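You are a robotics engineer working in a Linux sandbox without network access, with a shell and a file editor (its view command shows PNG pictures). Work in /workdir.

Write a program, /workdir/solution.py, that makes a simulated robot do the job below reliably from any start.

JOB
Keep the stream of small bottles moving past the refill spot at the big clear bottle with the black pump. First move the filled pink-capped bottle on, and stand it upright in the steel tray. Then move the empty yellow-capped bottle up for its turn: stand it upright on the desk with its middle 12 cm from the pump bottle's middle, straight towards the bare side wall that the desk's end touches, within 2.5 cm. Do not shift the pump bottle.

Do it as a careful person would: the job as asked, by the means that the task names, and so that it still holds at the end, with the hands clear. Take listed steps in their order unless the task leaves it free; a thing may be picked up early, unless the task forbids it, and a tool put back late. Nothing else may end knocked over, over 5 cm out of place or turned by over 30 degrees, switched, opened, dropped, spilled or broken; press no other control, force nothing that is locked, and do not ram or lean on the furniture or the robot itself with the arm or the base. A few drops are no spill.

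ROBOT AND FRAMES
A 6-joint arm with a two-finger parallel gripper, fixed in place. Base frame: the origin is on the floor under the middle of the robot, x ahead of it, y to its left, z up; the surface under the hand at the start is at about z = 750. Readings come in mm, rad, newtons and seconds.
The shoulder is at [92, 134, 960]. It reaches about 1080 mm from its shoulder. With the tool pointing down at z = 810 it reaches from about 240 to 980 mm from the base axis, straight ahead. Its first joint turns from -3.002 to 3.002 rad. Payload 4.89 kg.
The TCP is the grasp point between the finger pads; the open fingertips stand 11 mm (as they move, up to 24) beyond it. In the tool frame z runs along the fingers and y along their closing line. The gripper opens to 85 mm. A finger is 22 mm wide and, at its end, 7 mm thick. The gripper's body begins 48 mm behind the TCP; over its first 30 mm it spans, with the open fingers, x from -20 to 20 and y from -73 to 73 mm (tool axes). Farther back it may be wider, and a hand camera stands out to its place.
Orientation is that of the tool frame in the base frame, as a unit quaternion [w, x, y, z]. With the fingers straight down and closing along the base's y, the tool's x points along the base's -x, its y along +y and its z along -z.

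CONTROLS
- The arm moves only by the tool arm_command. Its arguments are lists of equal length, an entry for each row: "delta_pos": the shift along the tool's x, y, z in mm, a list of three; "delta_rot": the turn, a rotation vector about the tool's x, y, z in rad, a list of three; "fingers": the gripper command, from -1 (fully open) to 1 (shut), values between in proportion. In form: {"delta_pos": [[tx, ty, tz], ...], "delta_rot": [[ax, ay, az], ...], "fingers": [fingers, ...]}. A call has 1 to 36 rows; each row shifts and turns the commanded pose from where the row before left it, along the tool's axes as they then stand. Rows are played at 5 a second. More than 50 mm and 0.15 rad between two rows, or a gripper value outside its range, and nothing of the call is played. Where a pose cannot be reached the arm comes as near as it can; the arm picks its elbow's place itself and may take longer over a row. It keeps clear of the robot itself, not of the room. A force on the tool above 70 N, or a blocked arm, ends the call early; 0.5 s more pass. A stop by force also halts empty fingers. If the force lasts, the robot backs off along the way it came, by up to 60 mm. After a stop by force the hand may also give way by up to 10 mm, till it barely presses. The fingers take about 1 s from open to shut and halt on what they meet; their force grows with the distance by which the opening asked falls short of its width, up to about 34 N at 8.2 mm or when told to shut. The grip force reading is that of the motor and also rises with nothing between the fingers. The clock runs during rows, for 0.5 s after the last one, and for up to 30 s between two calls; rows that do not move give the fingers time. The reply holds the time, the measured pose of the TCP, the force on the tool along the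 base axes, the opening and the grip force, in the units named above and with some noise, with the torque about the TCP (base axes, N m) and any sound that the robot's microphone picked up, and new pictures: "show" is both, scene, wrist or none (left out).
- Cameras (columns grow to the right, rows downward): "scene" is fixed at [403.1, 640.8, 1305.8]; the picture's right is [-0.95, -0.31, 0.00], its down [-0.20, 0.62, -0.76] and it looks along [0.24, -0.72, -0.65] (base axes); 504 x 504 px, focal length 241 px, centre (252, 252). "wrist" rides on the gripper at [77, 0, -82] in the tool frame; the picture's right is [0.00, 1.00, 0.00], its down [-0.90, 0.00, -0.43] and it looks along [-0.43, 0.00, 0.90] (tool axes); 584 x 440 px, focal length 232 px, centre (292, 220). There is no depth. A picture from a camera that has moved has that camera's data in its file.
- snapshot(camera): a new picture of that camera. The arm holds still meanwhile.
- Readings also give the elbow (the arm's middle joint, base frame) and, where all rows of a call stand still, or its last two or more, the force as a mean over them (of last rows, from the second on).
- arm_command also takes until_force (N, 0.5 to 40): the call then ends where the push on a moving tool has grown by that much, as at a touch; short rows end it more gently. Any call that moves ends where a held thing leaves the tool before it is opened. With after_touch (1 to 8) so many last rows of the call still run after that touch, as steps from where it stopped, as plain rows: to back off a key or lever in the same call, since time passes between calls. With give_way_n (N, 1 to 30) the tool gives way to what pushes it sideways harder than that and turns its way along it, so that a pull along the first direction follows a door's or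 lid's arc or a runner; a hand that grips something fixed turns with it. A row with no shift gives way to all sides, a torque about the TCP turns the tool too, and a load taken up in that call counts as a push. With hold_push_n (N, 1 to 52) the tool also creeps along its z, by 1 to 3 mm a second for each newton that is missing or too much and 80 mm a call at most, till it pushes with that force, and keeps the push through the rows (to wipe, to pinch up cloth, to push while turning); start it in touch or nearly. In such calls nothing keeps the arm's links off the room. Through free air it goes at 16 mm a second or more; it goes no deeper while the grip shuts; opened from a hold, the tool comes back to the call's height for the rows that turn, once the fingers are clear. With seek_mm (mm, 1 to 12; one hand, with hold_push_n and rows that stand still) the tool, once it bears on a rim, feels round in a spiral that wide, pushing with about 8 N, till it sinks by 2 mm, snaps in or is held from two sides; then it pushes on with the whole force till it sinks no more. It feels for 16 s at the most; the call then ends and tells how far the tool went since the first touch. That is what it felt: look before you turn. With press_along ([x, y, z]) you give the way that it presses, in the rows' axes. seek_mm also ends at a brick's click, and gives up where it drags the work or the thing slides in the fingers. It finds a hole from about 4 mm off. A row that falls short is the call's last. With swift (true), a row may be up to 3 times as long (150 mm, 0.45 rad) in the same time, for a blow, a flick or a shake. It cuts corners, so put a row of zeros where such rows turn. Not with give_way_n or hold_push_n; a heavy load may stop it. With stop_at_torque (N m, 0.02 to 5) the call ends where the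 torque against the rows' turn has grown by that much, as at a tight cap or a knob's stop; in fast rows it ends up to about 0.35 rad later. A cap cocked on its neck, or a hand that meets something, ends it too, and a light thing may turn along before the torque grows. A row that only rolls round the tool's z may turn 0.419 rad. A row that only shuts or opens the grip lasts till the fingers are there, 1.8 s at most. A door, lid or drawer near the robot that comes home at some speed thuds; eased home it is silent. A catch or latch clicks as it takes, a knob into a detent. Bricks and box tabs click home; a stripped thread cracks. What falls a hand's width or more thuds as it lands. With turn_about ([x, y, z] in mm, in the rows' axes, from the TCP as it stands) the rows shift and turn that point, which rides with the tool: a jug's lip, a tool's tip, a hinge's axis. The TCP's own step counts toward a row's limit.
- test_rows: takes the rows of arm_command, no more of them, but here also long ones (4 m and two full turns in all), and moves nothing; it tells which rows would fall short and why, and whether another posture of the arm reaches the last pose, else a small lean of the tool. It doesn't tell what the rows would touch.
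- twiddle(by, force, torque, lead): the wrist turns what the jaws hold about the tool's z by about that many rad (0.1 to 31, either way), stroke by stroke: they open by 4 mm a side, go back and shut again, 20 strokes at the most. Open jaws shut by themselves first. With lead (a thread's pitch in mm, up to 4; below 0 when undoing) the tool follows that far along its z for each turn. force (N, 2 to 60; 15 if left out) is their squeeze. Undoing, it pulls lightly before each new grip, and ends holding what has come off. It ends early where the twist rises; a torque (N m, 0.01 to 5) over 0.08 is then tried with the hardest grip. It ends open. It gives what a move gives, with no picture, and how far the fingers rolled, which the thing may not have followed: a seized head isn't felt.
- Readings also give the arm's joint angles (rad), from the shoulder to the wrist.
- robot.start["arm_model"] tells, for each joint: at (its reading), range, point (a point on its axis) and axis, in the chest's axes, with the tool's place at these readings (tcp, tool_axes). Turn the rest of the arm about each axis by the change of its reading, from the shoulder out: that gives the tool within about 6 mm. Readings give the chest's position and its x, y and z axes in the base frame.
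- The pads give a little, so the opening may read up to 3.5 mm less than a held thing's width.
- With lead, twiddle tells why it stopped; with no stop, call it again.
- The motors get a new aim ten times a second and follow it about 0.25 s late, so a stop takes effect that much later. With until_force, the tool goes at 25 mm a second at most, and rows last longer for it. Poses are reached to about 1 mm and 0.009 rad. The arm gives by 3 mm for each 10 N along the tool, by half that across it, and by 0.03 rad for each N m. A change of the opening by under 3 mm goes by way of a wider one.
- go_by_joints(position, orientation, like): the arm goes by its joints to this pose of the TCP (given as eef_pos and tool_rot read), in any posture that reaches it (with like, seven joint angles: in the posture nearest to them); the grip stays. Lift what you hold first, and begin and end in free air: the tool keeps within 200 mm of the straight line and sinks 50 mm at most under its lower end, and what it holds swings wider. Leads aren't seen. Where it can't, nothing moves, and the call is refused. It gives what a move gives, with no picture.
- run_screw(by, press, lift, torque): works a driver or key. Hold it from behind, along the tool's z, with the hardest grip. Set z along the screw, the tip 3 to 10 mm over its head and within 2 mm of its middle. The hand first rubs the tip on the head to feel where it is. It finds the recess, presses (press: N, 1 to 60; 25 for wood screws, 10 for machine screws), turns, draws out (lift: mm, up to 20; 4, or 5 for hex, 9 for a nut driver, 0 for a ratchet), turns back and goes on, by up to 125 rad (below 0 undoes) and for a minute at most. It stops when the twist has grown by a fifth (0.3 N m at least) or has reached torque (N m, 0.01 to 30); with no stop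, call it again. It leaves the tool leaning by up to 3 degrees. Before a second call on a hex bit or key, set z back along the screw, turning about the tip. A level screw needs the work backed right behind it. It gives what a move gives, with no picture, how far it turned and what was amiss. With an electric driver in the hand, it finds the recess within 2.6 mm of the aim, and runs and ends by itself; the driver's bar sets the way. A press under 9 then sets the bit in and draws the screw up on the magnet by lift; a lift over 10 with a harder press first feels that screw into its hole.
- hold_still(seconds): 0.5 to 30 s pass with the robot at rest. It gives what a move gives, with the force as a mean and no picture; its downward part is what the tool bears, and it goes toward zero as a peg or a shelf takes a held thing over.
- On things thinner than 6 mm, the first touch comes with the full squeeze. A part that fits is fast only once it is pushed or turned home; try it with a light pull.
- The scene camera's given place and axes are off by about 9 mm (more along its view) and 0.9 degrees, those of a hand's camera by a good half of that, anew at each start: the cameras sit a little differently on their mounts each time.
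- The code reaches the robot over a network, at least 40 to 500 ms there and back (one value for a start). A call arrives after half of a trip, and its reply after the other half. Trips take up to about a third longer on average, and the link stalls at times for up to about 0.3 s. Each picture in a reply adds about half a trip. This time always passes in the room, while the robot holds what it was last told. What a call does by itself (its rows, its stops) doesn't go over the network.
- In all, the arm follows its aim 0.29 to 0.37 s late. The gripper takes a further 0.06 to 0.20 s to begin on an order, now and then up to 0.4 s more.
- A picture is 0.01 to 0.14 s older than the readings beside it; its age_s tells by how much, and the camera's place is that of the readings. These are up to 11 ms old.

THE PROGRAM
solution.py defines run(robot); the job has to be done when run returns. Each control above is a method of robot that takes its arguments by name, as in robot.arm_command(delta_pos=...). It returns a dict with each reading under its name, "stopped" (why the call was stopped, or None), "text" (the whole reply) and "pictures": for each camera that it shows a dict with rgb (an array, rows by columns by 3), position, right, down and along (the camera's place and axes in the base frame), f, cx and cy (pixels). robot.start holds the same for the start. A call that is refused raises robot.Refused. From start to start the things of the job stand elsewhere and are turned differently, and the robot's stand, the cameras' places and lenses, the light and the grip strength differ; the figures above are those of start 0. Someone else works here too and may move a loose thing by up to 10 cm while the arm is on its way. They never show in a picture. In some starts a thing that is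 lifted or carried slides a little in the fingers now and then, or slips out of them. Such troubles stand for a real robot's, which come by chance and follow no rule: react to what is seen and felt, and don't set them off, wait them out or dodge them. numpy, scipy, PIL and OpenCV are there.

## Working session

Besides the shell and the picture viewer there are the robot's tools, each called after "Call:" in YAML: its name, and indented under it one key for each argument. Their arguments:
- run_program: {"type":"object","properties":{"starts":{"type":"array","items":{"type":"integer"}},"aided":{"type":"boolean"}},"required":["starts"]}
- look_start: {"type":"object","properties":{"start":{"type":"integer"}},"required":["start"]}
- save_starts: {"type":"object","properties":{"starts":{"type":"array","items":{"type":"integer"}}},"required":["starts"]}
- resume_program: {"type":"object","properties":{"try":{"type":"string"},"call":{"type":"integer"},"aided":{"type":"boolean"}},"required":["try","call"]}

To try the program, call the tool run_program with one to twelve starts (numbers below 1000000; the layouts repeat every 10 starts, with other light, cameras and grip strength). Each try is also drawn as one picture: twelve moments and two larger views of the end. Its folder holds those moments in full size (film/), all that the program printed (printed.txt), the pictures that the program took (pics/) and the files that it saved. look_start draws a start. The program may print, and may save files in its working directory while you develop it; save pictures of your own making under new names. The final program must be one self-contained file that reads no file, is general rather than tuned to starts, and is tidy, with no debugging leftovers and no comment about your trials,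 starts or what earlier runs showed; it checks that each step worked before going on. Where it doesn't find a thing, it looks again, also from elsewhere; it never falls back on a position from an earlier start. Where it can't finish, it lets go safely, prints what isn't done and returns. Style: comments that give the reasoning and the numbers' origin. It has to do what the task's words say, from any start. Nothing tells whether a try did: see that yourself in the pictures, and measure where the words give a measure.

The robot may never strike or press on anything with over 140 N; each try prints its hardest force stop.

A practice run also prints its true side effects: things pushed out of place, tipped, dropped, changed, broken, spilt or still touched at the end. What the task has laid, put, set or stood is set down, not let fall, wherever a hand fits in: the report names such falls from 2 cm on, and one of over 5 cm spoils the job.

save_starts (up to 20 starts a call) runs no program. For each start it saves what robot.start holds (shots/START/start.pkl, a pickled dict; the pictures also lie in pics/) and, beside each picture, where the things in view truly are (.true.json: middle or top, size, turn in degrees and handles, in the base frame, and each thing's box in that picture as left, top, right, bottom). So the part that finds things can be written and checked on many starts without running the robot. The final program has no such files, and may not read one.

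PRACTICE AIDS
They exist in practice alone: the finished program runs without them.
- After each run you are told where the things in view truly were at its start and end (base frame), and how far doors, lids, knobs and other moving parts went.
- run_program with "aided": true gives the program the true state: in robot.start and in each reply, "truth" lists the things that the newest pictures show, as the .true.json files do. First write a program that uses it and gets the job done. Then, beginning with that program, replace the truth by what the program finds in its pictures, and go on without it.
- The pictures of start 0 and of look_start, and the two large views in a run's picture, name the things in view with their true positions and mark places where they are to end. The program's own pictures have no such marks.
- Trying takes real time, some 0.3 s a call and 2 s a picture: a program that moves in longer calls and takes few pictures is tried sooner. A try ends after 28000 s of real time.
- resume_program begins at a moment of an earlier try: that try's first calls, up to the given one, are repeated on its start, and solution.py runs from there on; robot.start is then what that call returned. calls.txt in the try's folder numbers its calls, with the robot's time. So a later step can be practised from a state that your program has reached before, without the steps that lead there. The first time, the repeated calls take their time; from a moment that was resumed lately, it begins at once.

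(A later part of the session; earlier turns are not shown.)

View /workdir/pics/m_scene_a.png

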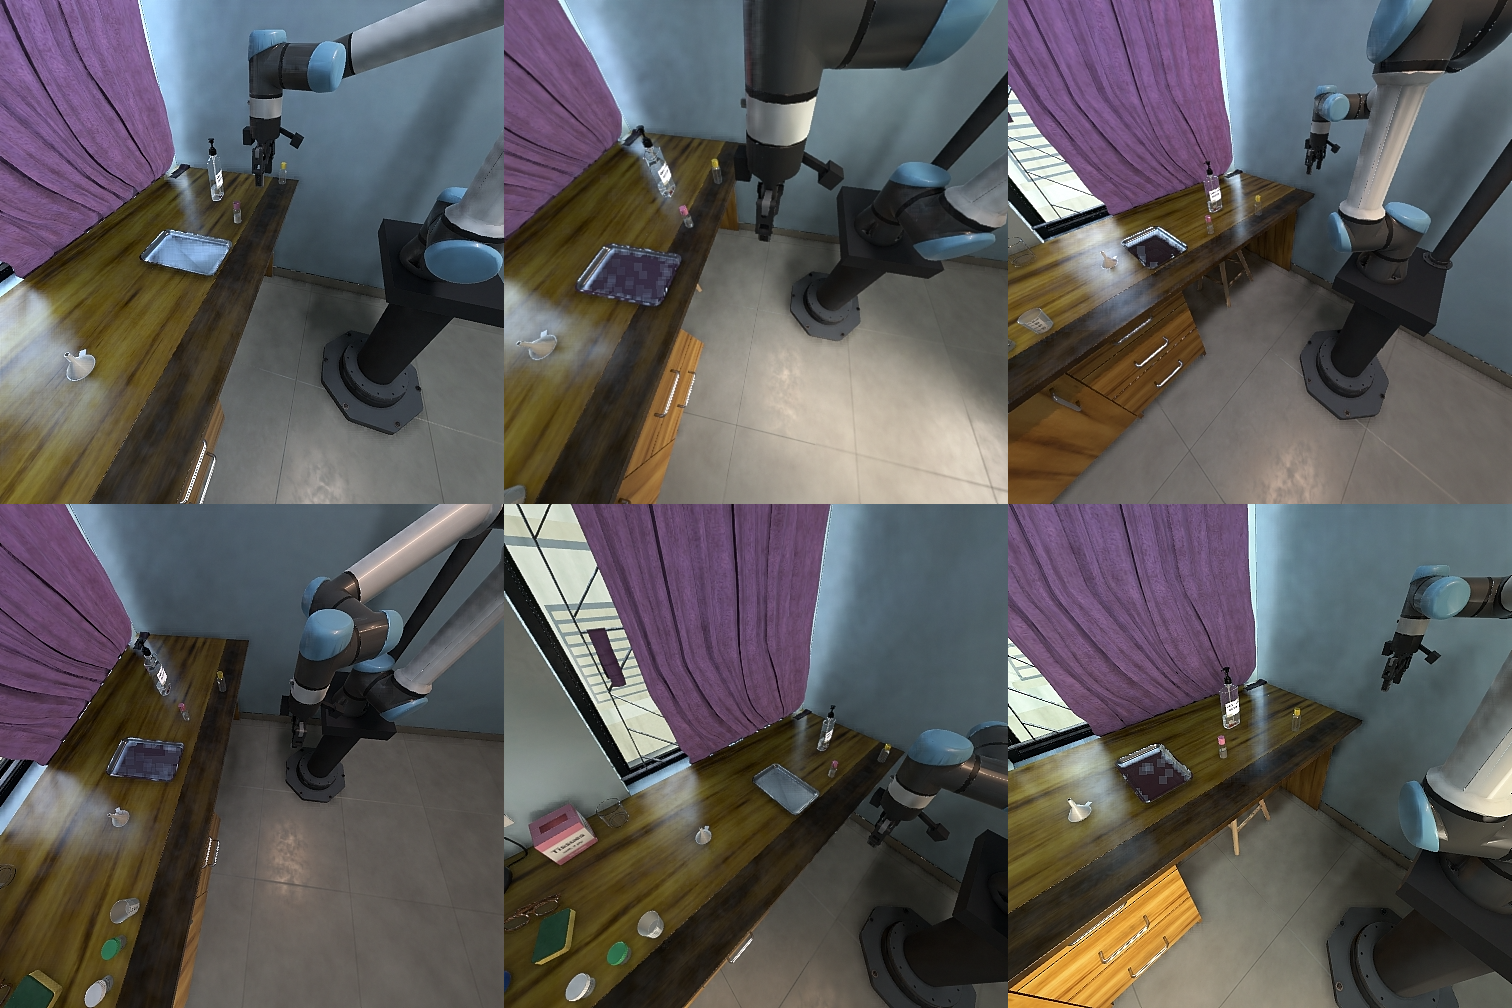

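View /workdir/pics/m_wrist_a.png

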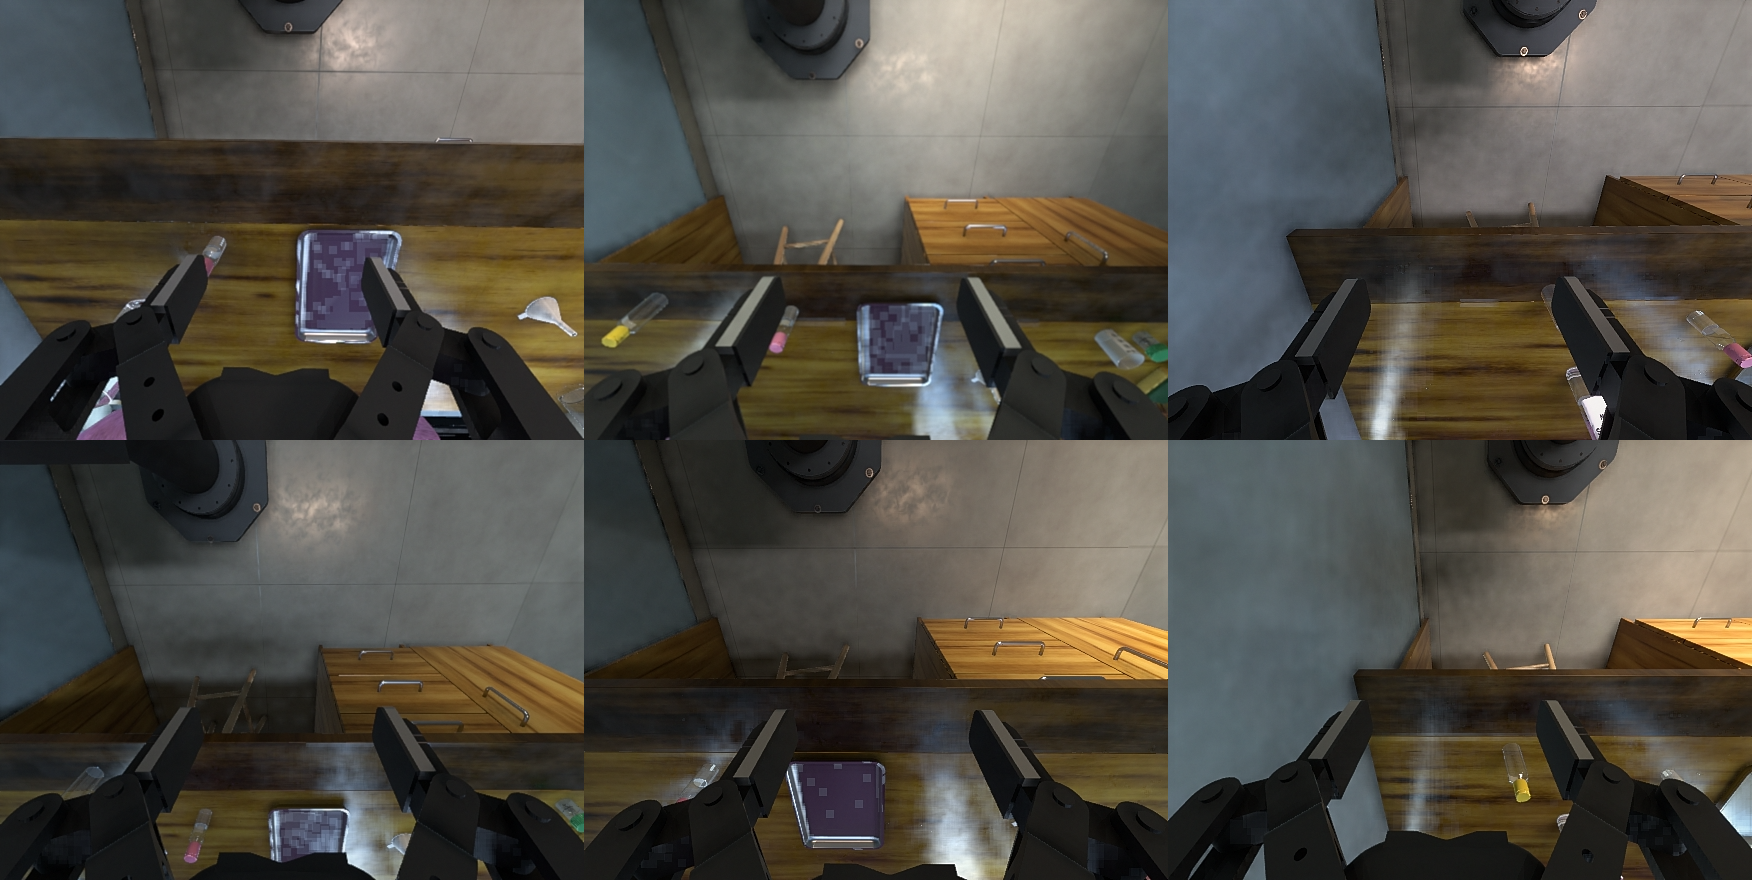

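View /workdir/pics/m_scene_b.png

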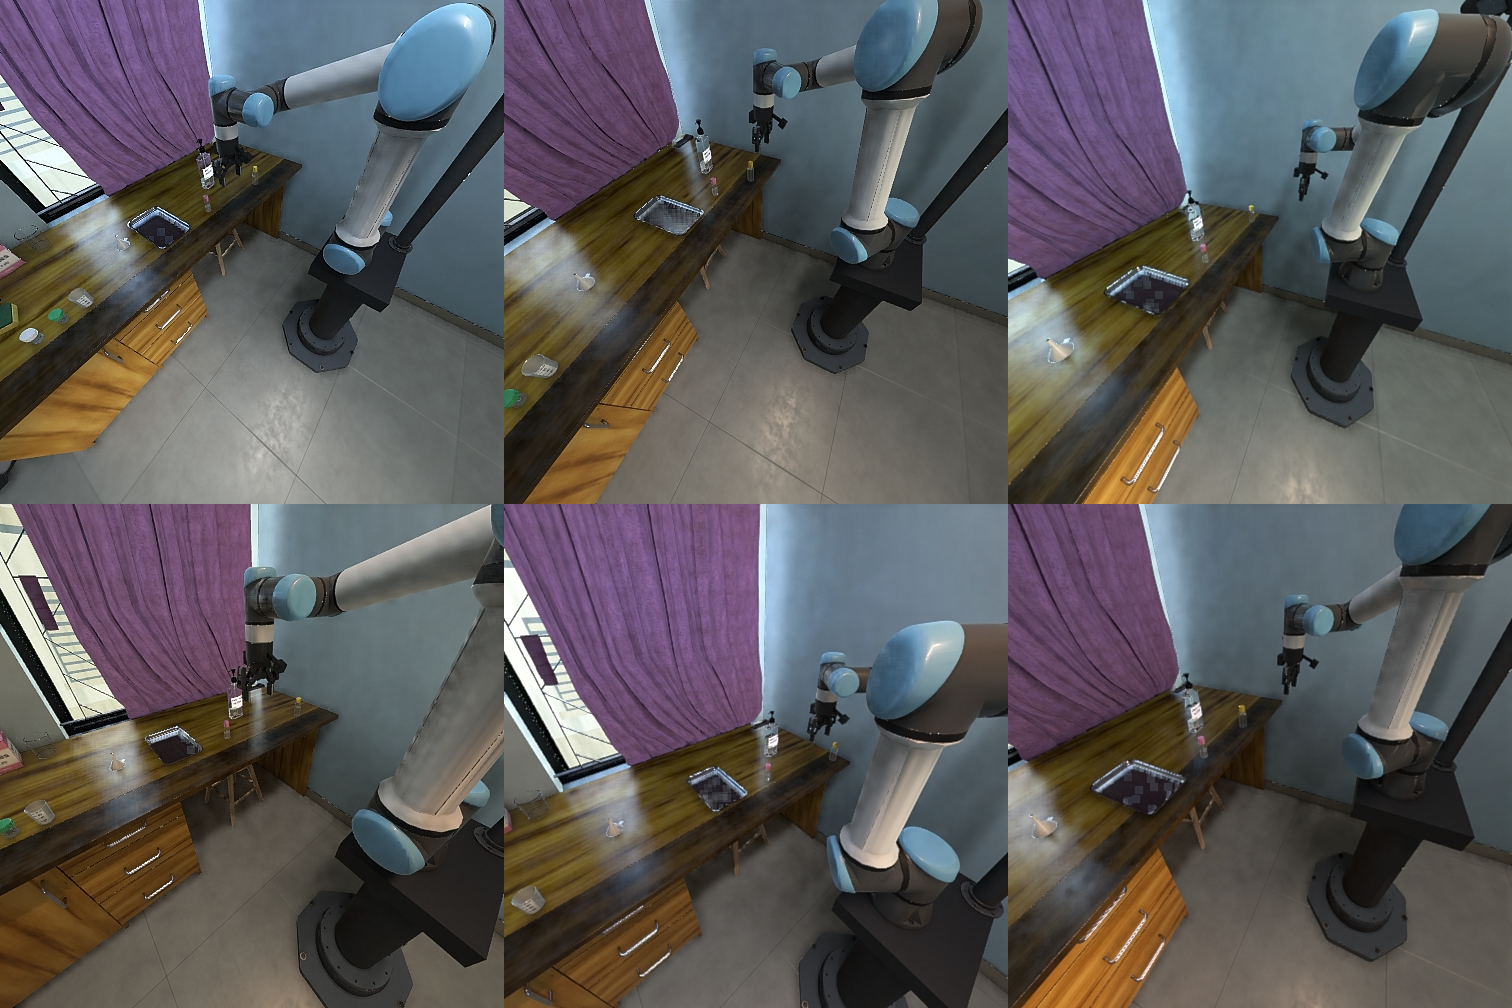

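View /workdir/pics/m_wrist_b.png

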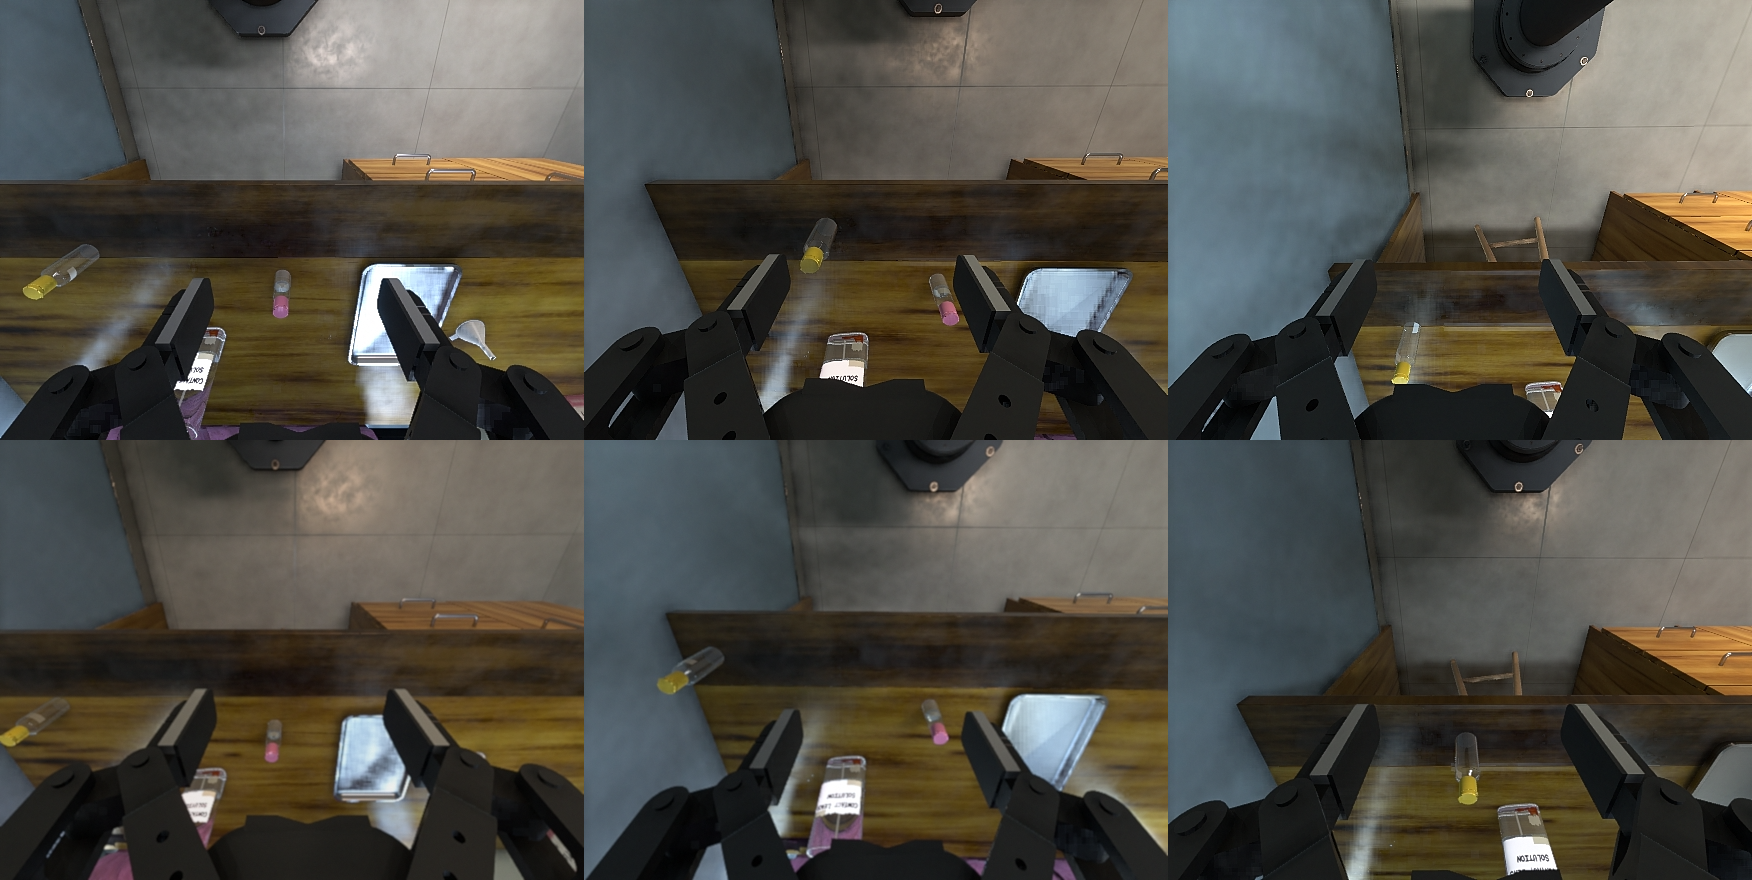

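```bash
cd /workdir; cat > dev_mount.py <<'E'
import pickle,json
import numpy as np
from scipy.spatial.transform import Rotation as Ro
np.set_printoptions(precision=3,suppress=True,linewidth=200)
for i in range(20):
    s=pickle.load(open(f'shots/{i}/start.pkl','rb'))
    q=s['tool_rot'];R=Ro.from_quat([*q[1:],q[0]]).as_matrix()
    w=s['pictures']['wrist']
    a=R.T@w['along']
    print(i,R.T@(w['position']-s['eef_pos']),a,round(np.degrees(np.arctan2(-a[0],a[2])),1),R.T@w['right'],w['f'],s['joint angles'])
def bp(c,u,v,z):
    d=c['along']+c['right']*(u-c['cx'])/c['f']+c['down']*(v-c['cy'])/c['f']
    return c['position']+d*(z-c['position'][2])/d[2]
for i,pts in((10,[(83,172),(140,290),(500,177)]),(7,[(62,184),(105,280),(500,184)]),(2,[(120,231),(500,226)]),(5,[(187,233),(500,228)]),(11,[(69,263)])):
    c=pickle.load(open(f'shots/{i}/start.pkl','rb'))['pictures']['wrist']
    print(i,[bp(c,*p,750) for p in pts])
E
python3 dev_mount.py
```

```text
0 [ 76.6   0.1 -81.9] [-0.431 -0.001  0.902] 25.5 [-0.001  1.     0.001] 231.8 [-0.234, 0.026, 0.0, 1.871, 1.897, 1.571, -0.234]
1 [ 76.8   0.3 -81.5] [-0.43  -0.002  0.903] 25.5 [-0.002  1.     0.001] 231.8 [0.293, -0.154, 0.0, 1.974, 1.82, 1.571, 0.293]
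2 [ 77.1   0.1 -81.9] [-0.43   0.001  0.903] 25.4 [ 0.001  1.    -0.001] 231.8 [-0.808, 0.023, 0.0, 1.96, 1.983, 1.571, -0.806]
3 [ 76.6     0.047 -81.7  ] [-0.431 -0.001  0.903] 25.5 [0.001 1.    0.001] 231.8 [0.531, -0.176, 0.0, 2.122, 1.946, 1.571, 0.532]
4 [ 76.9   0.6 -81.7] [-0.431  0.001  0.902] 25.5 [-0.001  1.    -0.001] 231.8 [0.215, -0.145, 0.0, 2.171, 2.026, 1.571, 0.213]
5 [ 76.7   0.  -81.8] [-0.432 -0.001  0.902] 25.6 [-0.     1.     0.001] 231.8 [-0.951, 0.058, 0.0, 1.855, 1.911, 1.571, -0.949]
6 [ 77.2     0.046 -81.5  ] [-0.429 -0.002  0.903] 25.4 [-0.001  1.     0.002] 231.8 [-0.058, 0.038, 0.0, 1.862, 1.901, 1.571, -0.056]
7 [ 77.1  -0.2 -82.1] [-0.43  -0.001  0.903] 25.5 [0.    1.    0.001] 231.8 [-0.606, 0.232, 0.0, 1.698, 1.932, 1.571, -0.607]
8 [ 77.    0.7 -81.8] [-0.432 -0.     0.902] 25.6 [-0.002  1.    -0.001] 231.8 [-1.094, -0.206, 0.0, 2.154, 1.948, 1.571, -1.093]
9 [ 77.2  -0.1 -81.8] [-0.43   0.001  0.903] 25.4 [-0.     1.    -0.001] 231.8 [-0.147, 0.002, 0.0, 1.796, 1.798, 1.571, -0.147]
10 [ 76.6  -0.1 -82.1] [-0.43  -0.001  0.903] 25.5 [0.    1.    0.001] 231.8 [-0.703, 0.014, 0.0, 1.847, 1.861, 1.571, -0.703]
11 [ 77.1    -0.064 -81.9  ] [-0.43   0.001  0.903] 25.5 [-0.002  1.    -0.002] 231.8 [-0.752, -0.002, 0.0, 2.035, 2.035, 1.573, -0.752]
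12 [ 76.8  -0.3 -81.9] [-0.429  0.001  0.903] 25.4 [-0.     1.    -0.001] 231.8 [-1.059, -0.108, 0.0, 2.053, 1.944, 1.571, -1.059]
13 [ 76.7  -0.3 -81.7] [-0.431  0.001  0.902] 25.5 [ 0.001  1.    -0.001] 231.8 [-0.48, 0.119, 0.0, 1.955, 2.073, 1.571, -0.48]
14 [ 76.8  -0.1 -81.6] [-0.43  -0.001  0.903] 25.4 [-0.001  1.     0.   ] 231.8 [0.302, -0.141, 0.0, 2.0, 1.859, 1.571, 0.302]
15 [ 76.7  -0.1 -81.9] [-0.43  -0.001  0.903] 25.5 [-0.001  1.     0.001] 231.8 [-0.223, 0.017, 0.0, 1.85, 1.868, 1.571, -0.223]
16 [ 76.7   0.  -82. ] [-0.431  0.001  0.902] 25.5 [ 0.001  1.    -0.001] 231.8 [-0.506, 0.157, 0.0, 1.618, 1.773, 1.571, -0.506]
17 [ 77.2  -0.2 -81.8] [-0.43  -0.     0.903] 25.5 [-0.001  1.    -0.   ] 231.8 [-1.372, -0.15, 0.0, 1.998, 1.847, 1.571, -1.372]
18 [ 76.8   0.5 -81.7] [-0.429 -0.     0.903] 25.4 [-0.001  1.    -0.   ] 231.8 [-0.185, 0.133, 0.0, 1.7, 1.831, 1.571, -0.185]
19 [ 76.8  -0.1 -81.9] [-0.431  0.     0.902] 25.5 [-0.001  1.    -0.001] 231.8 [-0.995, 0.04, 0.0, 1.96, 2.0, 1.571, -0.995]
10 [array([ 526.574, -540.157,  750.   ]), array([ 767.945, -518.099,  750.   ]), array([534.229, 121.591, 750.   ])]
7 [array([ 620.671, -545.695,  750.   ]), array([ 796.376, -544.336,  750.   ]), array([620.456,  88.303, 750.   ])]
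2 [array([ 573.994, -512.346,  750.   ]), array([565.209,  74.451, 750.   ])]
5 [array([ 567.768, -501.305,  750.   ]), array([558.067,  22.306, 750.   ])]
11 [array([ 620.206, -560.726,  750.   ])]
```

Call:
look_start:
  start: 7

```text
time: 0.0
eef_pos: [600.4, -212.1, 993.2]
tool_rot: [0.0, 0.0, 1.0, 0.0]
contact_force: [0.1, 0.4, 0.7]
moment: [0.0, 0.0, 0.0]
width: 85.0
gripper_force: 0.0
joint angles: [-0.606, 0.232, 0.0, 1.698, 1.932, 1.571, -0.607]
elbow: [142.4, -51.4, 1374.4]
chest position: [-0.0, -0.1, 959.9]
chest axes: [[1.0, -0.0002, 0.0], [0.0002, 1.0, 0.0], [0.0, 0.0, 1.0]]
pictures: runs/002_start7/pics/000_scene.png, runs/002_start7/pics/000_wrist.png
```

View /workdir/runs/002_start7/pics/000_wrist.png

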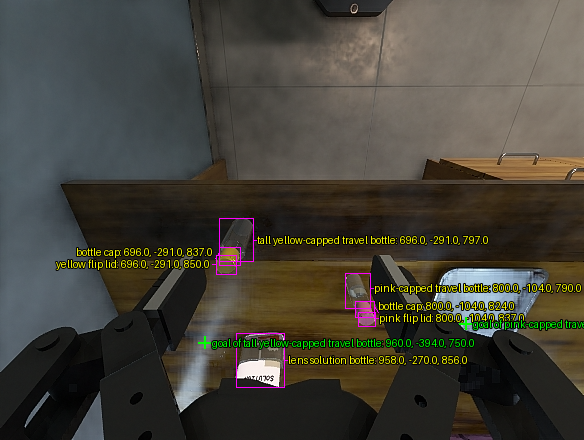

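```bash
cd /workdir; cat > dev_kin.py <<'E'
import pickle,json
import numpy as np
from scipy.spatial.transform import Rotation as Ro
from scipy.optimize import least_squares
np.set_printoptions(precision=1,suppress=True,linewidth=200)
s=pickle.load(open('shots/0/start.pkl','rb'))
m=s['arm_model'];ch=np.array(s['chest position'])
def fk(q):
    R=np.eye(3);t=np.zeros(3);pts=[]
    for a,p,ax,qq in zip(m['at'],m['point'],m['axis'],q):
        p=np.array(p);pts.append(R@p+t+ch)
        r=Ro.from_rotvec(np.array(ax)*(qq-a)).as_matrix()
        t=t+R@(p-r@p);R=R@r
    return R@m['tcp']+t+ch,R@np.array(m['tool_axes']).T,pts
def frame(h,t):
    return Ro.from_euler('ZY',[h,180-t],degrees=True).as_matrix()
def ik(p,R):
    idx=[0,1,3,4,5,6]
    def full(x):
        q=np.zeros(7);q[idx]=x;return q
    def f(x):
        a,b,_=fk(full(x));return np.r_[a-p,200*Ro.from_matrix(b@R.T).as_rotvec()]
    x0=np.array(m['at'])[idx];x0[0]=np.arctan2(p[1],p[0])-.2
    rg=np.array(m['range'])[idx]
    r=least_squares(f,x0,bounds=(rg[:,0],rg[:,1]))
    return full(r.x),np.linalg.norm(r.fun)
if __name__=='__main__':
    print(frame(0,30))
    for p,h,t in [((958,-390,812),0,30),((958,-390,812),10,35),((958,-390,812),10,40),((958,-390,812),20,40),((1040,-390,812),10,40),((1040,-390,812),0,45),((958,-390,900),10,40),((858,-397,812),10,40),((858,-397,812),0,40),((858,-397,812),-10,40),((600,-497,812),-90,40),((600,-497,812),-70,40),((600,-497,812),-50,40),((600,-497,950),-70,40),((584,-384,812),-30,40),((653,-80,812),0,40),((550,-80,812),0,40),((932,250,800),15,40),((850,418,800),20,40)]:
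        q,e=ik(np.array(p),frame(h,t));P=fk(q)[2]
        print(p,h,t,'err %.1f'%e,np.round(q,2).tolist(),'elbow',P[3],'w1',P[4],'w2',P[5],'w3',P[6])
def bp(c,u,v,z):
    d=c['along']+c['right']*(u-c['cx'])/c['f']+c['down']*(v-c['cy'])/c['f']
    return c['position']+d*(z-c['position'][2])/d[2]
E
python3 dev_kin.py; python3 -c "
import pickle
from PIL import Image
im=Image.fromarray(pickle.load(open('/workdir/shots/10/start.pkl','rb'))['pictures']['wrist']['rgb']);im.resize((1168,880),Image.BICUBIC).save('/workdir/pics/t.png')"
```

```text
[[-0.9  0.   0.5]
 [ 0.   1.   0. ]
 [-0.5  0.  -0.9]]
(958, -390, 812) 0 30 err 0.0 [-0.62, 1.22, 0.0, 0.69, 2.35, 1.28, -0.55] elbow [ 388.2 -225.8 1108.2] w1 [ 689.6 -440.8  979.1] w2 [ 763.3 -337.5  979.2] w3 [ 886.9 -390.   935.1]
(958, -390, 812) 10 35 err 0.0 [-0.65, 1.22, 0.0, 0.71, 2.37, 1.13, -0.73] elbow [ 381.1 -237.1 1106. ] w1 [ 672.3 -460.   967.5] w2 [ 749.5 -359.2  967.5] w3 [ 877.7 -404.2  928.4]
(958, -390, 812) 10 40 err 0.0 [-0.67, 1.21, 0.0, 0.78, 2.5, 1.07, -0.71] elbow [ 376.7 -241.1 1109.1] w1 [ 657.6 -462.6  948.7] w2 [ 736.3 -363.   948.7] w3 [ 868.  -405.9  920.9]
(958, -390, 812) 20 40 err 0.0 [-0.69, 1.25, 0.0, 0.68, 2.33, 0.98, -0.91] elbow [ 376.  -250.2 1094.8] w1 [ 660.2 -483.1  958.1] w2 [ 740.7 -385.   958.2] w3 [ 872.2 -421.2  920.9]
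(1040, -390, 812) 10 40 err 10.8 [-0.61, 1.58, 0.0, 0.03, 2.18, 1.1, -0.64] elbow [ 411.6 -238.8  957. ] w1 [ 732.  -464.   940.4] w2 [ 805.  -360.2  940.4] w3 [ 939.2 -399.4  919.1]
(1040, -390, 812) 0 45 err 0.0 [-0.6, 1.51, 0.0, 0.22, 2.43, 1.16, -0.45] elbow [ 414.3 -233.5  984.6] w1 [ 733.6 -451.4  919.5] w2 [ 805.2 -346.5  919.6] w3 [ 939.5 -390.   912.5]
(958, -390, 900) 10 40 err 0.0 [-0.67, 1.11, 0.0, 0.75, 2.37, 1.07, -0.71] elbow [ 362.8 -230.2 1149.7] w1 [ 657.6 -462.6 1036.7] w2 [ 736.3 -363.  1036.7] w3 [ 868.  -405.9 1008.9]
(858, -397, 812) 10 40 err 0.0 [-0.76, 1.0, 0.0, 1.22, 2.68, 1.03, -0.8] elbow [ 325.1 -240.6 1189.2] w1 [ 552.6 -455.1  952.7] w2 [ 639.8 -362.7  952.7] w3 [ 768.  -412.9  920.9]
(858, -397, 812) 0 40 err 0.0 [-0.73, 0.99, 0.0, 1.27, 2.82, 1.13, -0.6] elbow [ 329.  -232.3 1193.2] w1 [ 554.5 -434.8  944.5] w2 [ 639.3 -340.3  944.5] w3 [ 766.7 -397.   920.9]
(858, -397, 812) -10 40 err 0.0 [-0.7, 0.98, 0.0, 1.3, 2.91, 1.24, -0.42] elbow [ 334.6 -223.3 1195.4] w1 [ 561.  -414.7  938.8] w2 [ 643.  -317.7  938.8] w3 [ 768.  -381.1  920.9]
(600, -497, 812) -90 40 err 0.0 [-0.77, 0.79, 0.0, 1.7, 3.02, 2.05, 0.66] elbow [ 280.4 -206.2 1259.3] w1 [ 449.6 -371.8  946.8] w2 [ 538.4 -281.1  946.9] w3 [ 600.  -405.7  920.9]
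(600, -497, 812) -70 40 err 0.0 [-0.85, 0.77, 0.0, 1.81, 3.24, 1.81, 0.29] elbow [ 259.9 -216.9 1266.1] w1 [ 399.4 -375.5  935.9] w2 [ 494.8 -291.6  935.9] w3 [ 568.8 -411.2  920.9]
(600, -497, 812) -50 40 err 0.0 [-0.94, 0.75, 0.0, 1.86, 3.31, 1.53, -0.05] elbow [ 235.6 -230.  1271.5] w1 [ 352.2 -390.4  933.3] w2 [ 454.9 -315.8  933.3] w3 [ 541.3 -427.   920.9]
(600, -497, 950) -70 40 err 0.0 [-0.85, 0.52, 0.0, 1.77, 2.95, 1.81, 0.29] elbow [ 203.4 -152.7 1330. ] w1 [ 399.4 -375.5 1073.9] w2 [ 494.8 -291.6 1073.9] w3 [ 568.8 -411.2 1058.9]
(584, -384, 812) -30 40 err 0.0 [-0.94, 0.64, 0.0, 2.13, 3.42, 1.31, -0.33] elbow [ 215.  -200.7 1301.2] w1 [ 299.9 -317.   936.6] w2 [ 402.5 -242.1  936.6] w3 [ 504.9 -338.3  920.9]
(653, -80, 812) 0 40 err 0.0 [-0.49, 0.59, 0.0, 2.27, 3.5, 1.27, -0.38] elbow [ 270.6 -103.7 1314.4] w1 [ 367.  -154.7  937.9] w2 [426.4 -42.4 937.9] w3 [561.7 -80.  920.9]
(550, -80, 812) 0 40 err 0.0 [-0.63, 0.5, 0.0, 2.56, 3.66, 1.18, -0.51] elbow [ 229.1 -116.  1332.4] w1 [ 252.4 -133.1  941.5] w2 [327.7 -30.9 941.5] w3 [458.7 -80.  920.9]
(932, 250, 800) 15 40 err 0.0 [0.1, 1.03, 0.0, 1.25, 2.97, 1.47, -0.12] elbow [ 422.5   44.7 1177.2] w1 [718.2  75.5 921.7] w2 [705.1 201.8 921.7] w3 [843.8 226.4 908.9]
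(850, 418, 800) 20 40 err 0.0 [0.33, 1.01, 0.0, 1.29, 3.01, 1.56, -0.01] elbow [ 398.6  124.7 1184.6] w1 [672.9 219.7 921.2] w2 [631.4 339.7 921.2] w3 [764.2 386.8 908.9]
```

View /workdir/pics/t.png

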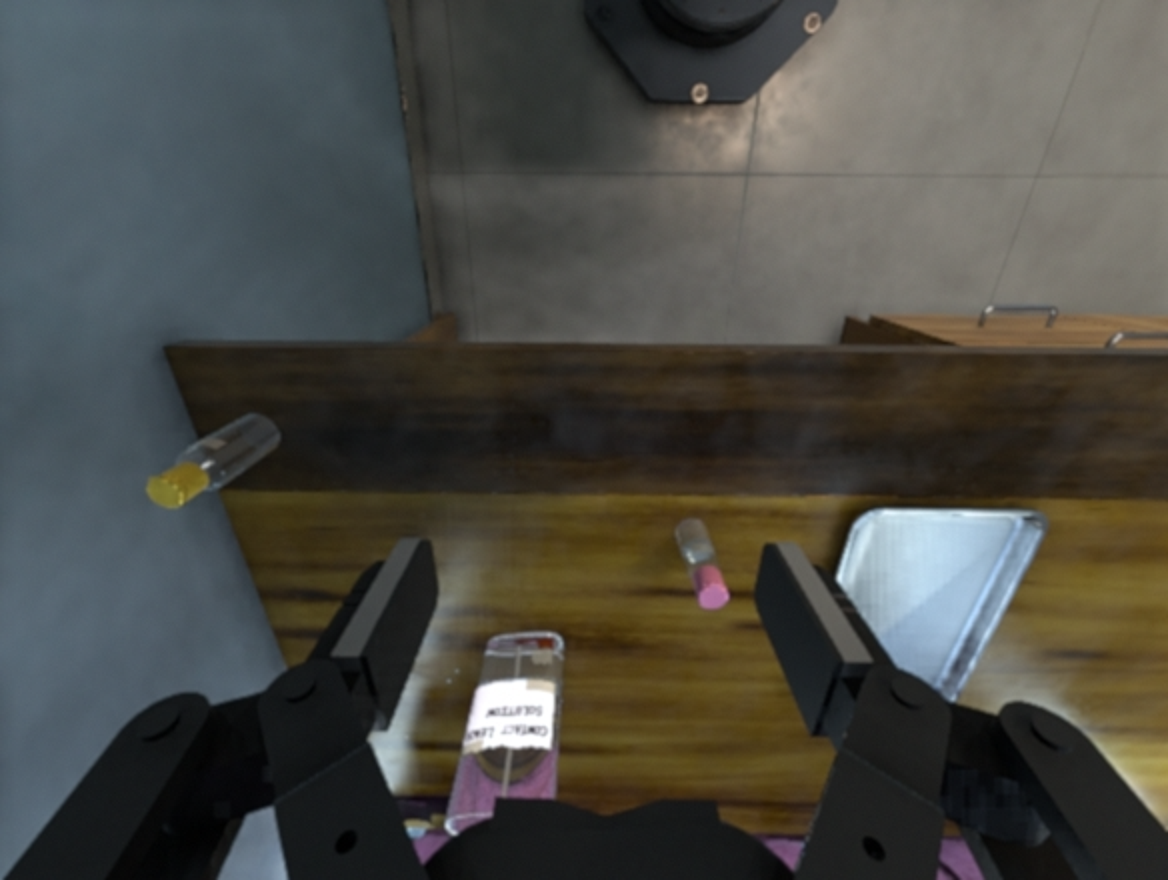

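```bash
cd /workdir; cat > solution.py <<'E'
import numpy as np, pickle
from scipy.spatial.transform import Rotation as Ro
np.set_printoptions(precision=1,suppress=True,linewidth=200)
def frame(h,t):
    return Ro.from_euler('ZY',[h,180-t],degrees=True).as_matrix()
class A:
    def __init__(s,robot):
        s.r=robot; s.last=robot.start; s.f=-1; s.log=[]; s.truth={}
        s.take(robot.start,'start')
    def take(s,rep,tag=None):
        s.last=rep
        for t in rep.get('truth') or []:
            if 'centre' in t: s.truth[t['name']]=t
        if rep.get('pictures'):
            s.log.append(dict(tag=tag,pics=rep['pictures'],p=s.p,R=s.R,width=rep['width'],truth=dict(s.truth)))
    @property
    def p(s): return np.array(s.last['eef_pos'],float)
    @property
    def R(s):
        q=s.last['tool_rot']; return Ro.from_quat([*q[1:],q[0]]).as_matrix()
    def go(s,p,R=None,tag=None,step=45,f=None,**kw):
        if f is not None: s.f=f
        R=s.R if R is None else R
        p=np.array(p,float);p0=s.p;R0=s.R
        rv=Ro.from_matrix(R0.T@R).as_rotvec()
        n=int(max(1,np.ceil(np.linalg.norm(p-p0)/step),np.ceil(np.linalg.norm(rv)/.14)))
        dp=[(R0@Ro.from_rotvec(rv*i/n).as_matrix()).T@(p-p0)/n for i in range(n)]
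        dr=[rv/n]*n
        if tag: kw['show']='wrist'; dp.append(np.zeros(3)); dr.append(np.zeros(3))
        rep=s.r.arm_command(delta_pos=[d.tolist() for d in dp],delta_rot=[d.tolist() for d in dr],fingers=[s.f]*len(dp),**kw)
        s.take(rep,tag)
        print(tag,'t',rep['time'],'err',s.p-p,np.degrees(Ro.from_matrix(s.R@R.T).as_rotvec()),rep['stopped'],rep['contact_force'],rep['width'],rep['gripper_force'])
        return rep
    def grip(s,f,tag=None):
        s.f=f
        rep=s.r.arm_command(delta_pos=[[0,0,0]],delta_rot=[[0,0,0]],fingers=[f],**({'show':'wrist'} if tag else {}))
        s.take(rep,tag);print('grip',rep['text'])
def run(robot):
    a=A(robot)
    try: job(a)
    finally: pickle.dump(a.log,open('log.pkl','wb'))
def job(a):
    a.go([520,0,1100],frame(0,25),'s0')
    a.go([560,-220,1100],frame(25,25),'s1')
    a.go([560,260,1100],frame(-30,25),'s2')
    T=a.truth
    up=np.array([0,0,1.])
    for name,gz in(('pink-capped travel bottle',797),('tall yellow-capped travel bottle',810)):
        c=np.array(T[name]['centre']);c[2]=gz
        h=np.degrees(np.arctan2(c[1],c[0]))
        if c[1]<-400: h=-75
        if 'pink' in name: h=10
        for dh,t in((-35,10),(35,10),(0,40)):
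            if c[1]<-400 and dh>0: dh=15
            R=frame(h+dh,t)
            cam=c+[0,0,35]-R@np.array([-.43,0,.9])*270
            a.go(cam-R@np.array([77,0,-82.]),R,'n%d'%dh)
        c=np.array(T[name]['centre']);c[2]=gz
        R=frame(h,40)
        a.go(c-R[:,2]*70,R,'pre',f=-.6)
        a.go(c,R,'at',step=20)
        a.grip(1,'held')
        a.go(c+up*40,R,'lift',step=20)
        if 'pink' in name:
            g=np.array(T['steel tray']['centre']) if 'steel tray' in T else c+[100,230,0]
            g[2]=gz+3;h2=15
        else:
            g=np.array(T['lens solution bottle']['centre'])+[0,-120,0];g[2]=gz;h2=0
            a.go([g[0]-130,g[1],gz+40],frame(h2,40),'via',step=30)
        R=frame(h2,40)
        a.go(g+up*37,R,'over',step=30)
        a.go(g+up*10,R,step=20)
        rep=a.go(g-up*8,R,step=3,until_force=3)
        print(rep['text'])
        a.grip(-.4,'rel')
        a.go(a.p-R[:,2]*90,R,'back',step=25)
        a.go(a.p+[-60,0,130],frame(h2,30),'back2',f=-1)
E
```

```text
(no output)
```

Call:
run_program:
  starts: [0,7]
  aided: true

```text
start 0: the program ran to its end; ended at 78 s after 30 calls; force stops 0; side effects: none; picture: runs/003_start0/film.png
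truly, at the start (base frame, mm): pink-capped travel bottle middle [700.0, -111.0, 790.0], turned -90.0 degrees; steel tray top [800.0, 119.0, 753.0], turned -2.0 degrees; tall yellow-capped travel bottle middle [600.0, -497.0, 797.0], turned -79.0 degrees; desk top top [860.0, -20.0, 750.0], turned -90.0 degrees; lens solution bottle middle [858.0, -277.0, 856.0], turned -83.0 degrees; bottle cap middle [700.0, -111.0, 824.0], turned -90.0 degrees; steel tray middle [800.0, 119.0, 759.0], turned 0.0 degrees; pump head middle [858.0, -275.0, 998.0], slid to -0.0 (shut 0.0, open 13.0); screw pump middle [858.0, -277.0, 865.0], turned -83.0 degrees
truly, at the end (base frame, mm): pink-capped travel bottle middle [800.0, 118.0, 794.0], turned -85.0 degrees; steel tray top [800.0, 119.0, 753.0], turned -2.0 degrees; tall yellow-capped travel bottle middle [860.0, -397.0, 797.0], turned -4.0 degrees; desk top top [860.0, -20.0, 750.0], turned -90.0 degrees; lens solution bottle middle [858.0, -277.0, 856.0], turned -83.0 degrees; pump head middle [858.0, -275.0, 998.0], slid to -0.0 (shut 0.0, open 13.0); screw pump middle [858.0, -277.0, 865.0], turned -83.0 degrees; yellow flip lid middle [860.0, -398.0, 850.0], turned to -0.0 degrees (shut 0.0, open 150.0); bottle cap middle [860.0, -397.0, 837.0], turned -4.0 degrees
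truly, parts that move: pump head slides from 0 (shut) to 13 (open) mm: -0 at the start, -0 to -0 on the way, -0 at the end; pink flip lid turns from 0 (shut) to 150 (open) degrees: -0 at the start, -0 to -0 on the way, -0 at the end; yellow flip lid turns from 0 (shut) to 150 (open) degrees: -0 at the start, -0 to -0 on the way, -0 at the end
1  0.1] None [0.3, -1.0, -0.8] 85.4 0.1
n0 t 51.5 err [0.1 0.  0.1] [0.2 0.1 0. ] None [-0.5, -0.1, -0.1] 85.4 0.0
pre t 54.5 err [ 0.5 -0.7 -0.4] [-0.2  0.  -0.1] None [-0.5, 0.2, -0.7] 68.1 0.1
at t 56.8 err [-0.2  0.7  0.8] [ 0.2 -0.2 -0. ] None [0.0, 0.5, -0.4] 68.1 0.0
grip time: 59.0
eef_pos: [600.1, -496.4, 810.3]
tool_rot: [0.272, 0.573, 0.745, -0.206]
contact_force: [0.6, 0.4, 0.8]
mean force: [-0.1, -0.31, 0.15]
moment: [-0.01, -0.02, 0.01]
width: 34.7
gripper_force: 34.2
joint angles: [-0.829, 0.775, 0.0, 1.787, 3.203, 1.868, 0.382]
elbow: [263.6, -215.9, 1262.9]
joints allow a turn about the tool's z of: [2.618, -3.316]
chest position: [-0.2, -0.1, 960.1]
chest axes: [[1.0, 0.0, 0.0], [0.0, 1.0, 0.0], [0.0, 0.0, 1.0]]
lift t 61.0 err [-0.9  0.2 -0.1] [-0.1  0.1 -0.1] None [-0.1, -0.5, -0.5] 34.7 34.1
via t 64.5 err [ 1.1  0.5 -0.2] [ 0.  -0.1  0.3] None [-0.1, 0.5, -0.7] 34.7 34.1
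over t 67.2 err [-1.  -0.4  0.1] [ 0.2  0.2 -0.3] None [-0.4, -0.2, 1.0] 34.7 33.6
None t 68.8 err [-0.3 -0.3  0.5] [-0.4  0.  -0.3] None [-0.3, 0.4, -0.7] 34.7 33.8
None t 71.1 err [ 0.4 -0.3  8.2] [-0.1 -0.4  0.3] stopped in row 6: the force on the tool changed by as much as was asked; the commanded pose now lies on the row's line, as far along as the tool got [-0.6, 0.5, 2.0] 34.7 33.8
time: 71.1
eef_pos: [858.4, -397.3, 810.2]
tool_rot: [0.345, -0.003, 0.938, 0.0]
contact_force: [-0.6, 0.5, 2.0]
moment: [-0.03, -0.02, -0.02]
width: 34.7
gripper_force: 33.8
joint angles: [-0.733, 0.995, 0.0, 1.267, 2.826, 1.122, -0.607]
elbow: [330.4, -231.7, 1191.6]
joints allow a turn about the tool's z of: [3.665, -2.443]
chest position: [-0.2, -0.1, 960.1]
chest axes: [[1.0, 0.0, 0.0], [0.0, 1.0, 0.0], [0.0, 0.0, 1.0]]
stopped in row 6: the force on the tool changed by as much as was asked; the commanded pose now lies on the row's line, as far along as the tool got
grip time: 72.8
eef_pos: [858.4, -397.4, 810.2]
tool_rot: [0.344, -0.001, 0.939, 0.003]
contact_force: [0.3, -0.4, -0.4]
mean force: [0.31, 0.06, 0.02]
moment: [0.01, -0.01, 0.02]
width: 59.0
gripper_force: 0.1
joint angles: [-0.735, 0.995, 0.0, 1.264, 2.815, 1.117, -0.606]
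elbow: [330.3, -235.5, 1191.0]
joints allow a turn about the tool's z of: [3.665, -2.443]
chest position: [-0.2, -0.1, 960.1]
chest axes: [[1.0, 0.0, 0.0], [0.0, 1.0, 0.0], [0.0, 0.0, 1.0]]
back t 75.1 err [ 0.5  0.9 -0.4] [-0.1 -0.1 -0. ] None [0.5, 0.4, -0.2] 59.0 0.0
back2 t 77.3 err [-0.5  0.5  0.7] [0.  0.2 0. ] None [0.4, 0.3, 0.7] 85.1 0.1

start 7: the program ran to its end; ended at 62 s after 30 calls; force stops 0; side effects: none; picture: runs/003_start7/film.png
truly, at the start (base frame, mm): pink-capped travel bottle middle [800.0, -104.0, 790.0], turned -90.0 degrees; steel tray top [900.0, 126.0, 753.0], turned -2.0 degrees; tall yellow-capped travel bottle middle [696.0, -291.0, 797.0], turned 42.0 degrees; desk top top [960.0, -20.0, 750.0], turned -90.0 degrees; lens solution bottle middle [958.0, -270.0, 856.0], turned -83.0 degrees; yellow flip lid middle [696.0, -291.0, 850.0], turned to -0.0 degrees (shut 0.0, open 150.0); bottle cap middle [696.0, -291.0, 837.0], turned 42.0 degrees; pink flip lid middle [800.0, -104.0, 837.0], turned to -0.0 degrees (shut 0.0, open 150.0); bottle cap middle [800.0, -104.0, 824.0], turned -90.0 degrees; screw pump middle [958.0, -270.0, 865.0], turned -83.0 degrees
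truly, at the end (base frame, mm): pink-capped travel bottle middle [901.0, 124.0, 794.0], turned -85.0 degrees; steel tray top [900.0, 126.0, 753.0], turned -2.0 degrees; tall yellow-capped travel bottle middle [958.0, -390.0, 797.0], turned 65.0 degrees; desk top top [960.0, -20.0, 750.0], turned -90.0 degrees; lens solution bottle middle [958.0, -270.0, 856.0], turned -83.0 degrees; screw pump middle [958.0, -270.0, 865.0], turned -83.0 degrees; yellow flip lid middle [959.0, -390.0, 850.0], turned to -0.0 degrees (shut 0.0, open 150.0); bottle cap middle [958.0, -390.0, 837.0], turned 65.0 degrees
truly, parts that move: yellow flip lid turns from 0 (shut) to 150 (open) degrees: -0 at the start, -0 to -0 on the way, -0 at the end; pink flip lid turns from 0 (shut) to 150 (open) degrees: -0 at the start, -0 to -0 on the way, -0 at the end; pump head slides from 0 (shut) to 13 (open) mm: -0 at the start, -0 to -0 on the way, -0 at the end
 -0.4] [-0.1 -0.1  0. ] None [-0.6, 1.0, 0.3] 85.0 0.1
n0 t 42.2 err [-0.4  1.1  0.7] [ 0.2 -0.  -0.1] None [-0.6, 0.0, 0.8] 85.0 0.0
pre t 43.9 err [ 1.8 -1.2 -0.2] [-0.   0.2 -0. ] None [0.3, -0.9, 0.4] 68.5 0.2
at t 45.8 err [-1.3  0.   0.3] [-0.   0.2 -0. ] None [-1.4, -0.2, 0.3] 68.5 0.1
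grip time: 47.6
eef_pos: [694.7, -290.9, 810.3]
tool_rot: [0.336, 0.186, 0.921, -0.067]
contact_force: [0.0, 0.1, 1.2]
mean force: [0.0, 0.18, -0.05]
moment: [-0.03, 0.0, 0.0]
width: 34.6
gripper_force: 24.0
joint angles: [-0.689, 0.702, 0.0, 1.983, 3.363, 1.384, -0.225]
elbow: [274.7, -169.2, 1286.9]
joints allow a turn about the tool's z of: [3.142, -2.793]
chest position: [-0.0, -0.1, 959.9]
chest axes: [[1.0, 0.0, 0.0], [0.0, 1.0, 0.0], [0.0, 0.0, 1.0]]
lift t 49.1 err [-1.1  0.1  0.3] [ 0.1 -0.1 -0.1] None [0.2, -0.3, -0.3] 34.6 23.6
via t 51.3 err [-0.1  2.   0.6] [-0.3 -0.2  0.5] None [0.8, 0.2, 0.1] 34.6 23.3
over t 53.4 err [ 1.3 -0.3  0. ] [ 0.   0.1 -0.4] None [0.1, 0.6, 0.1] 34.6 23.5
None t 54.6 err [-0.6 -0.3 -0.3] [0.  0.2 0.3] None [0.8, 0.1, -0.2] 34.6 24.1
None t 56.4 err [-0.9 -0.5  8.7] [0.  0.  0.3] stopped in row 6: the force on the tool changed by as much as was asked; the commanded pose now lies on the row's line, as far along as the tool got [0.4, 0.5, 0.9] 34.6 23.5
time: 56.4
eef_pos: [957.1, -390.5, 810.7]
tool_rot: [0.342, -0.002, 0.94, 0.001]
contact_force: [0.4, 0.5, 0.9]
moment: [0.0, -0.06, 0.02]
width: 34.6
gripper_force: 23.5
joint angles: [-0.646, 1.19, 0.0, 0.848, 2.628, 1.171, -0.525]
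elbow: [379.2, -234.4, 1118.8]
joints allow a turn about the tool's z of: [3.491, -2.443]
chest position: [-0.0, -0.1, 959.9]
chest axes: [[1.0, 0.0, 0.0], [0.0, 1.0, 0.0], [0.0, 0.0, 1.0]]
stopped in row 6: the force on the tool changed by as much as was asked; the commanded pose now lies on the row's line, as far along as the tool got
grip time: 57.8
eef_pos: [957.1, -390.5, 810.7]
tool_rot: [0.342, -0.002, 0.94, 0.001]
contact_force: [0.4, 0.6, -0.4]
mean force: [0.12, -0.2, 0.05]
moment: [-0.01, 0.03, 0.02]
width: 59.4
gripper_force: 0.1
joint angles: [-0.646, 1.19, 0.0, 0.848, 2.628, 1.171, -0.525]
elbow: [379.2, -234.4, 1118.8]
joints allow a turn about the tool's z of: [3.491, -2.443]
chest position: [-0.0, -0.1, 959.9]
chest axes: [[1.0, 0.0, 0.0], [0.0, 1.0, 0.0], [0.0, 0.0, 1.0]]
back t 59.6 err [ 0.8  0.  -0.6] [ 0.   0.  -0.4] None [-0.8, -0.6, 0.7] 59.4 0.0
back2 t 61.6 err [-0.1  0.9 -1.1] [-0.1 -0.2  0.1] None [0.5, 0.2, 0.5] 85.4 0.1
```

```bash
cd /workdir; ls runs/003_start0 runs/003_start0/*/ | head -80; cat runs/003_start0/calls.txt | cut -c1-200 | head -12
```

```text
runs/003_start0:
calls.txt
film
film.png
log.pkl
pics
printed.txt
solution.py

runs/003_start0/film/:
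00_0s.png
01_6s.png
02_14s.png
03_20s.png
04_26s.png
05_33s.png
06_47s.png
07_55s.png
08_61s.png
09_68s.png
10_73s.png
11_78s.png

runs/003_start0/pics/:
000_scene.json
000_scene.png
000_wrist.json
000_wrist.png
001_wrist.json
001_wrist.png
002_wrist.json
002_wrist.png
004_wrist.json
004_wrist.png
005_wrist.json
005_wrist.png
007_wrist.json
007_wrist.png
008_wrist.json
008_wrist.png
010_wrist.json
010_wrist.png
011_wrist.json
011_wrist.png
012_wrist.json
012_wrist.png
014_wrist.json
014_wrist.png
015_wrist.json
015_wrist.png
019_wrist.json
019_wrist.png
020_wrist.json
020_wrist.png
022_wrist.json
022_wrist.png
023_wrist.json
023_wrist.png
025_wrist.json
025_wrist.png
026_wrist.json
026_wrist.png
027_wrist.json
027_wrist.png
029_wrist.json
029_wrist.png
030_wrist.json
030_wrist.png
031_wrist.json
031_wrist.png
033_wrist.json
033_wrist.png
034_wrist.json
034_wrist.png
038_wrist.json
038_wrist.png
040_wrist.json
040_wrist.png
041_wrist.json
041_wrist.png
1 1.9 s arm_command
2 5.2 s arm_command
3 9.8 s arm_command
4 13.1 s arm_command
5 16.4 s arm_command
6 19.1 s arm_command
7 21.2 s arm_command
8 23.5 s arm_command
9 26.0 s arm_command
10 28.1 s arm_command
11 31.3 s arm_command
12 33.1 s arm_command
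```

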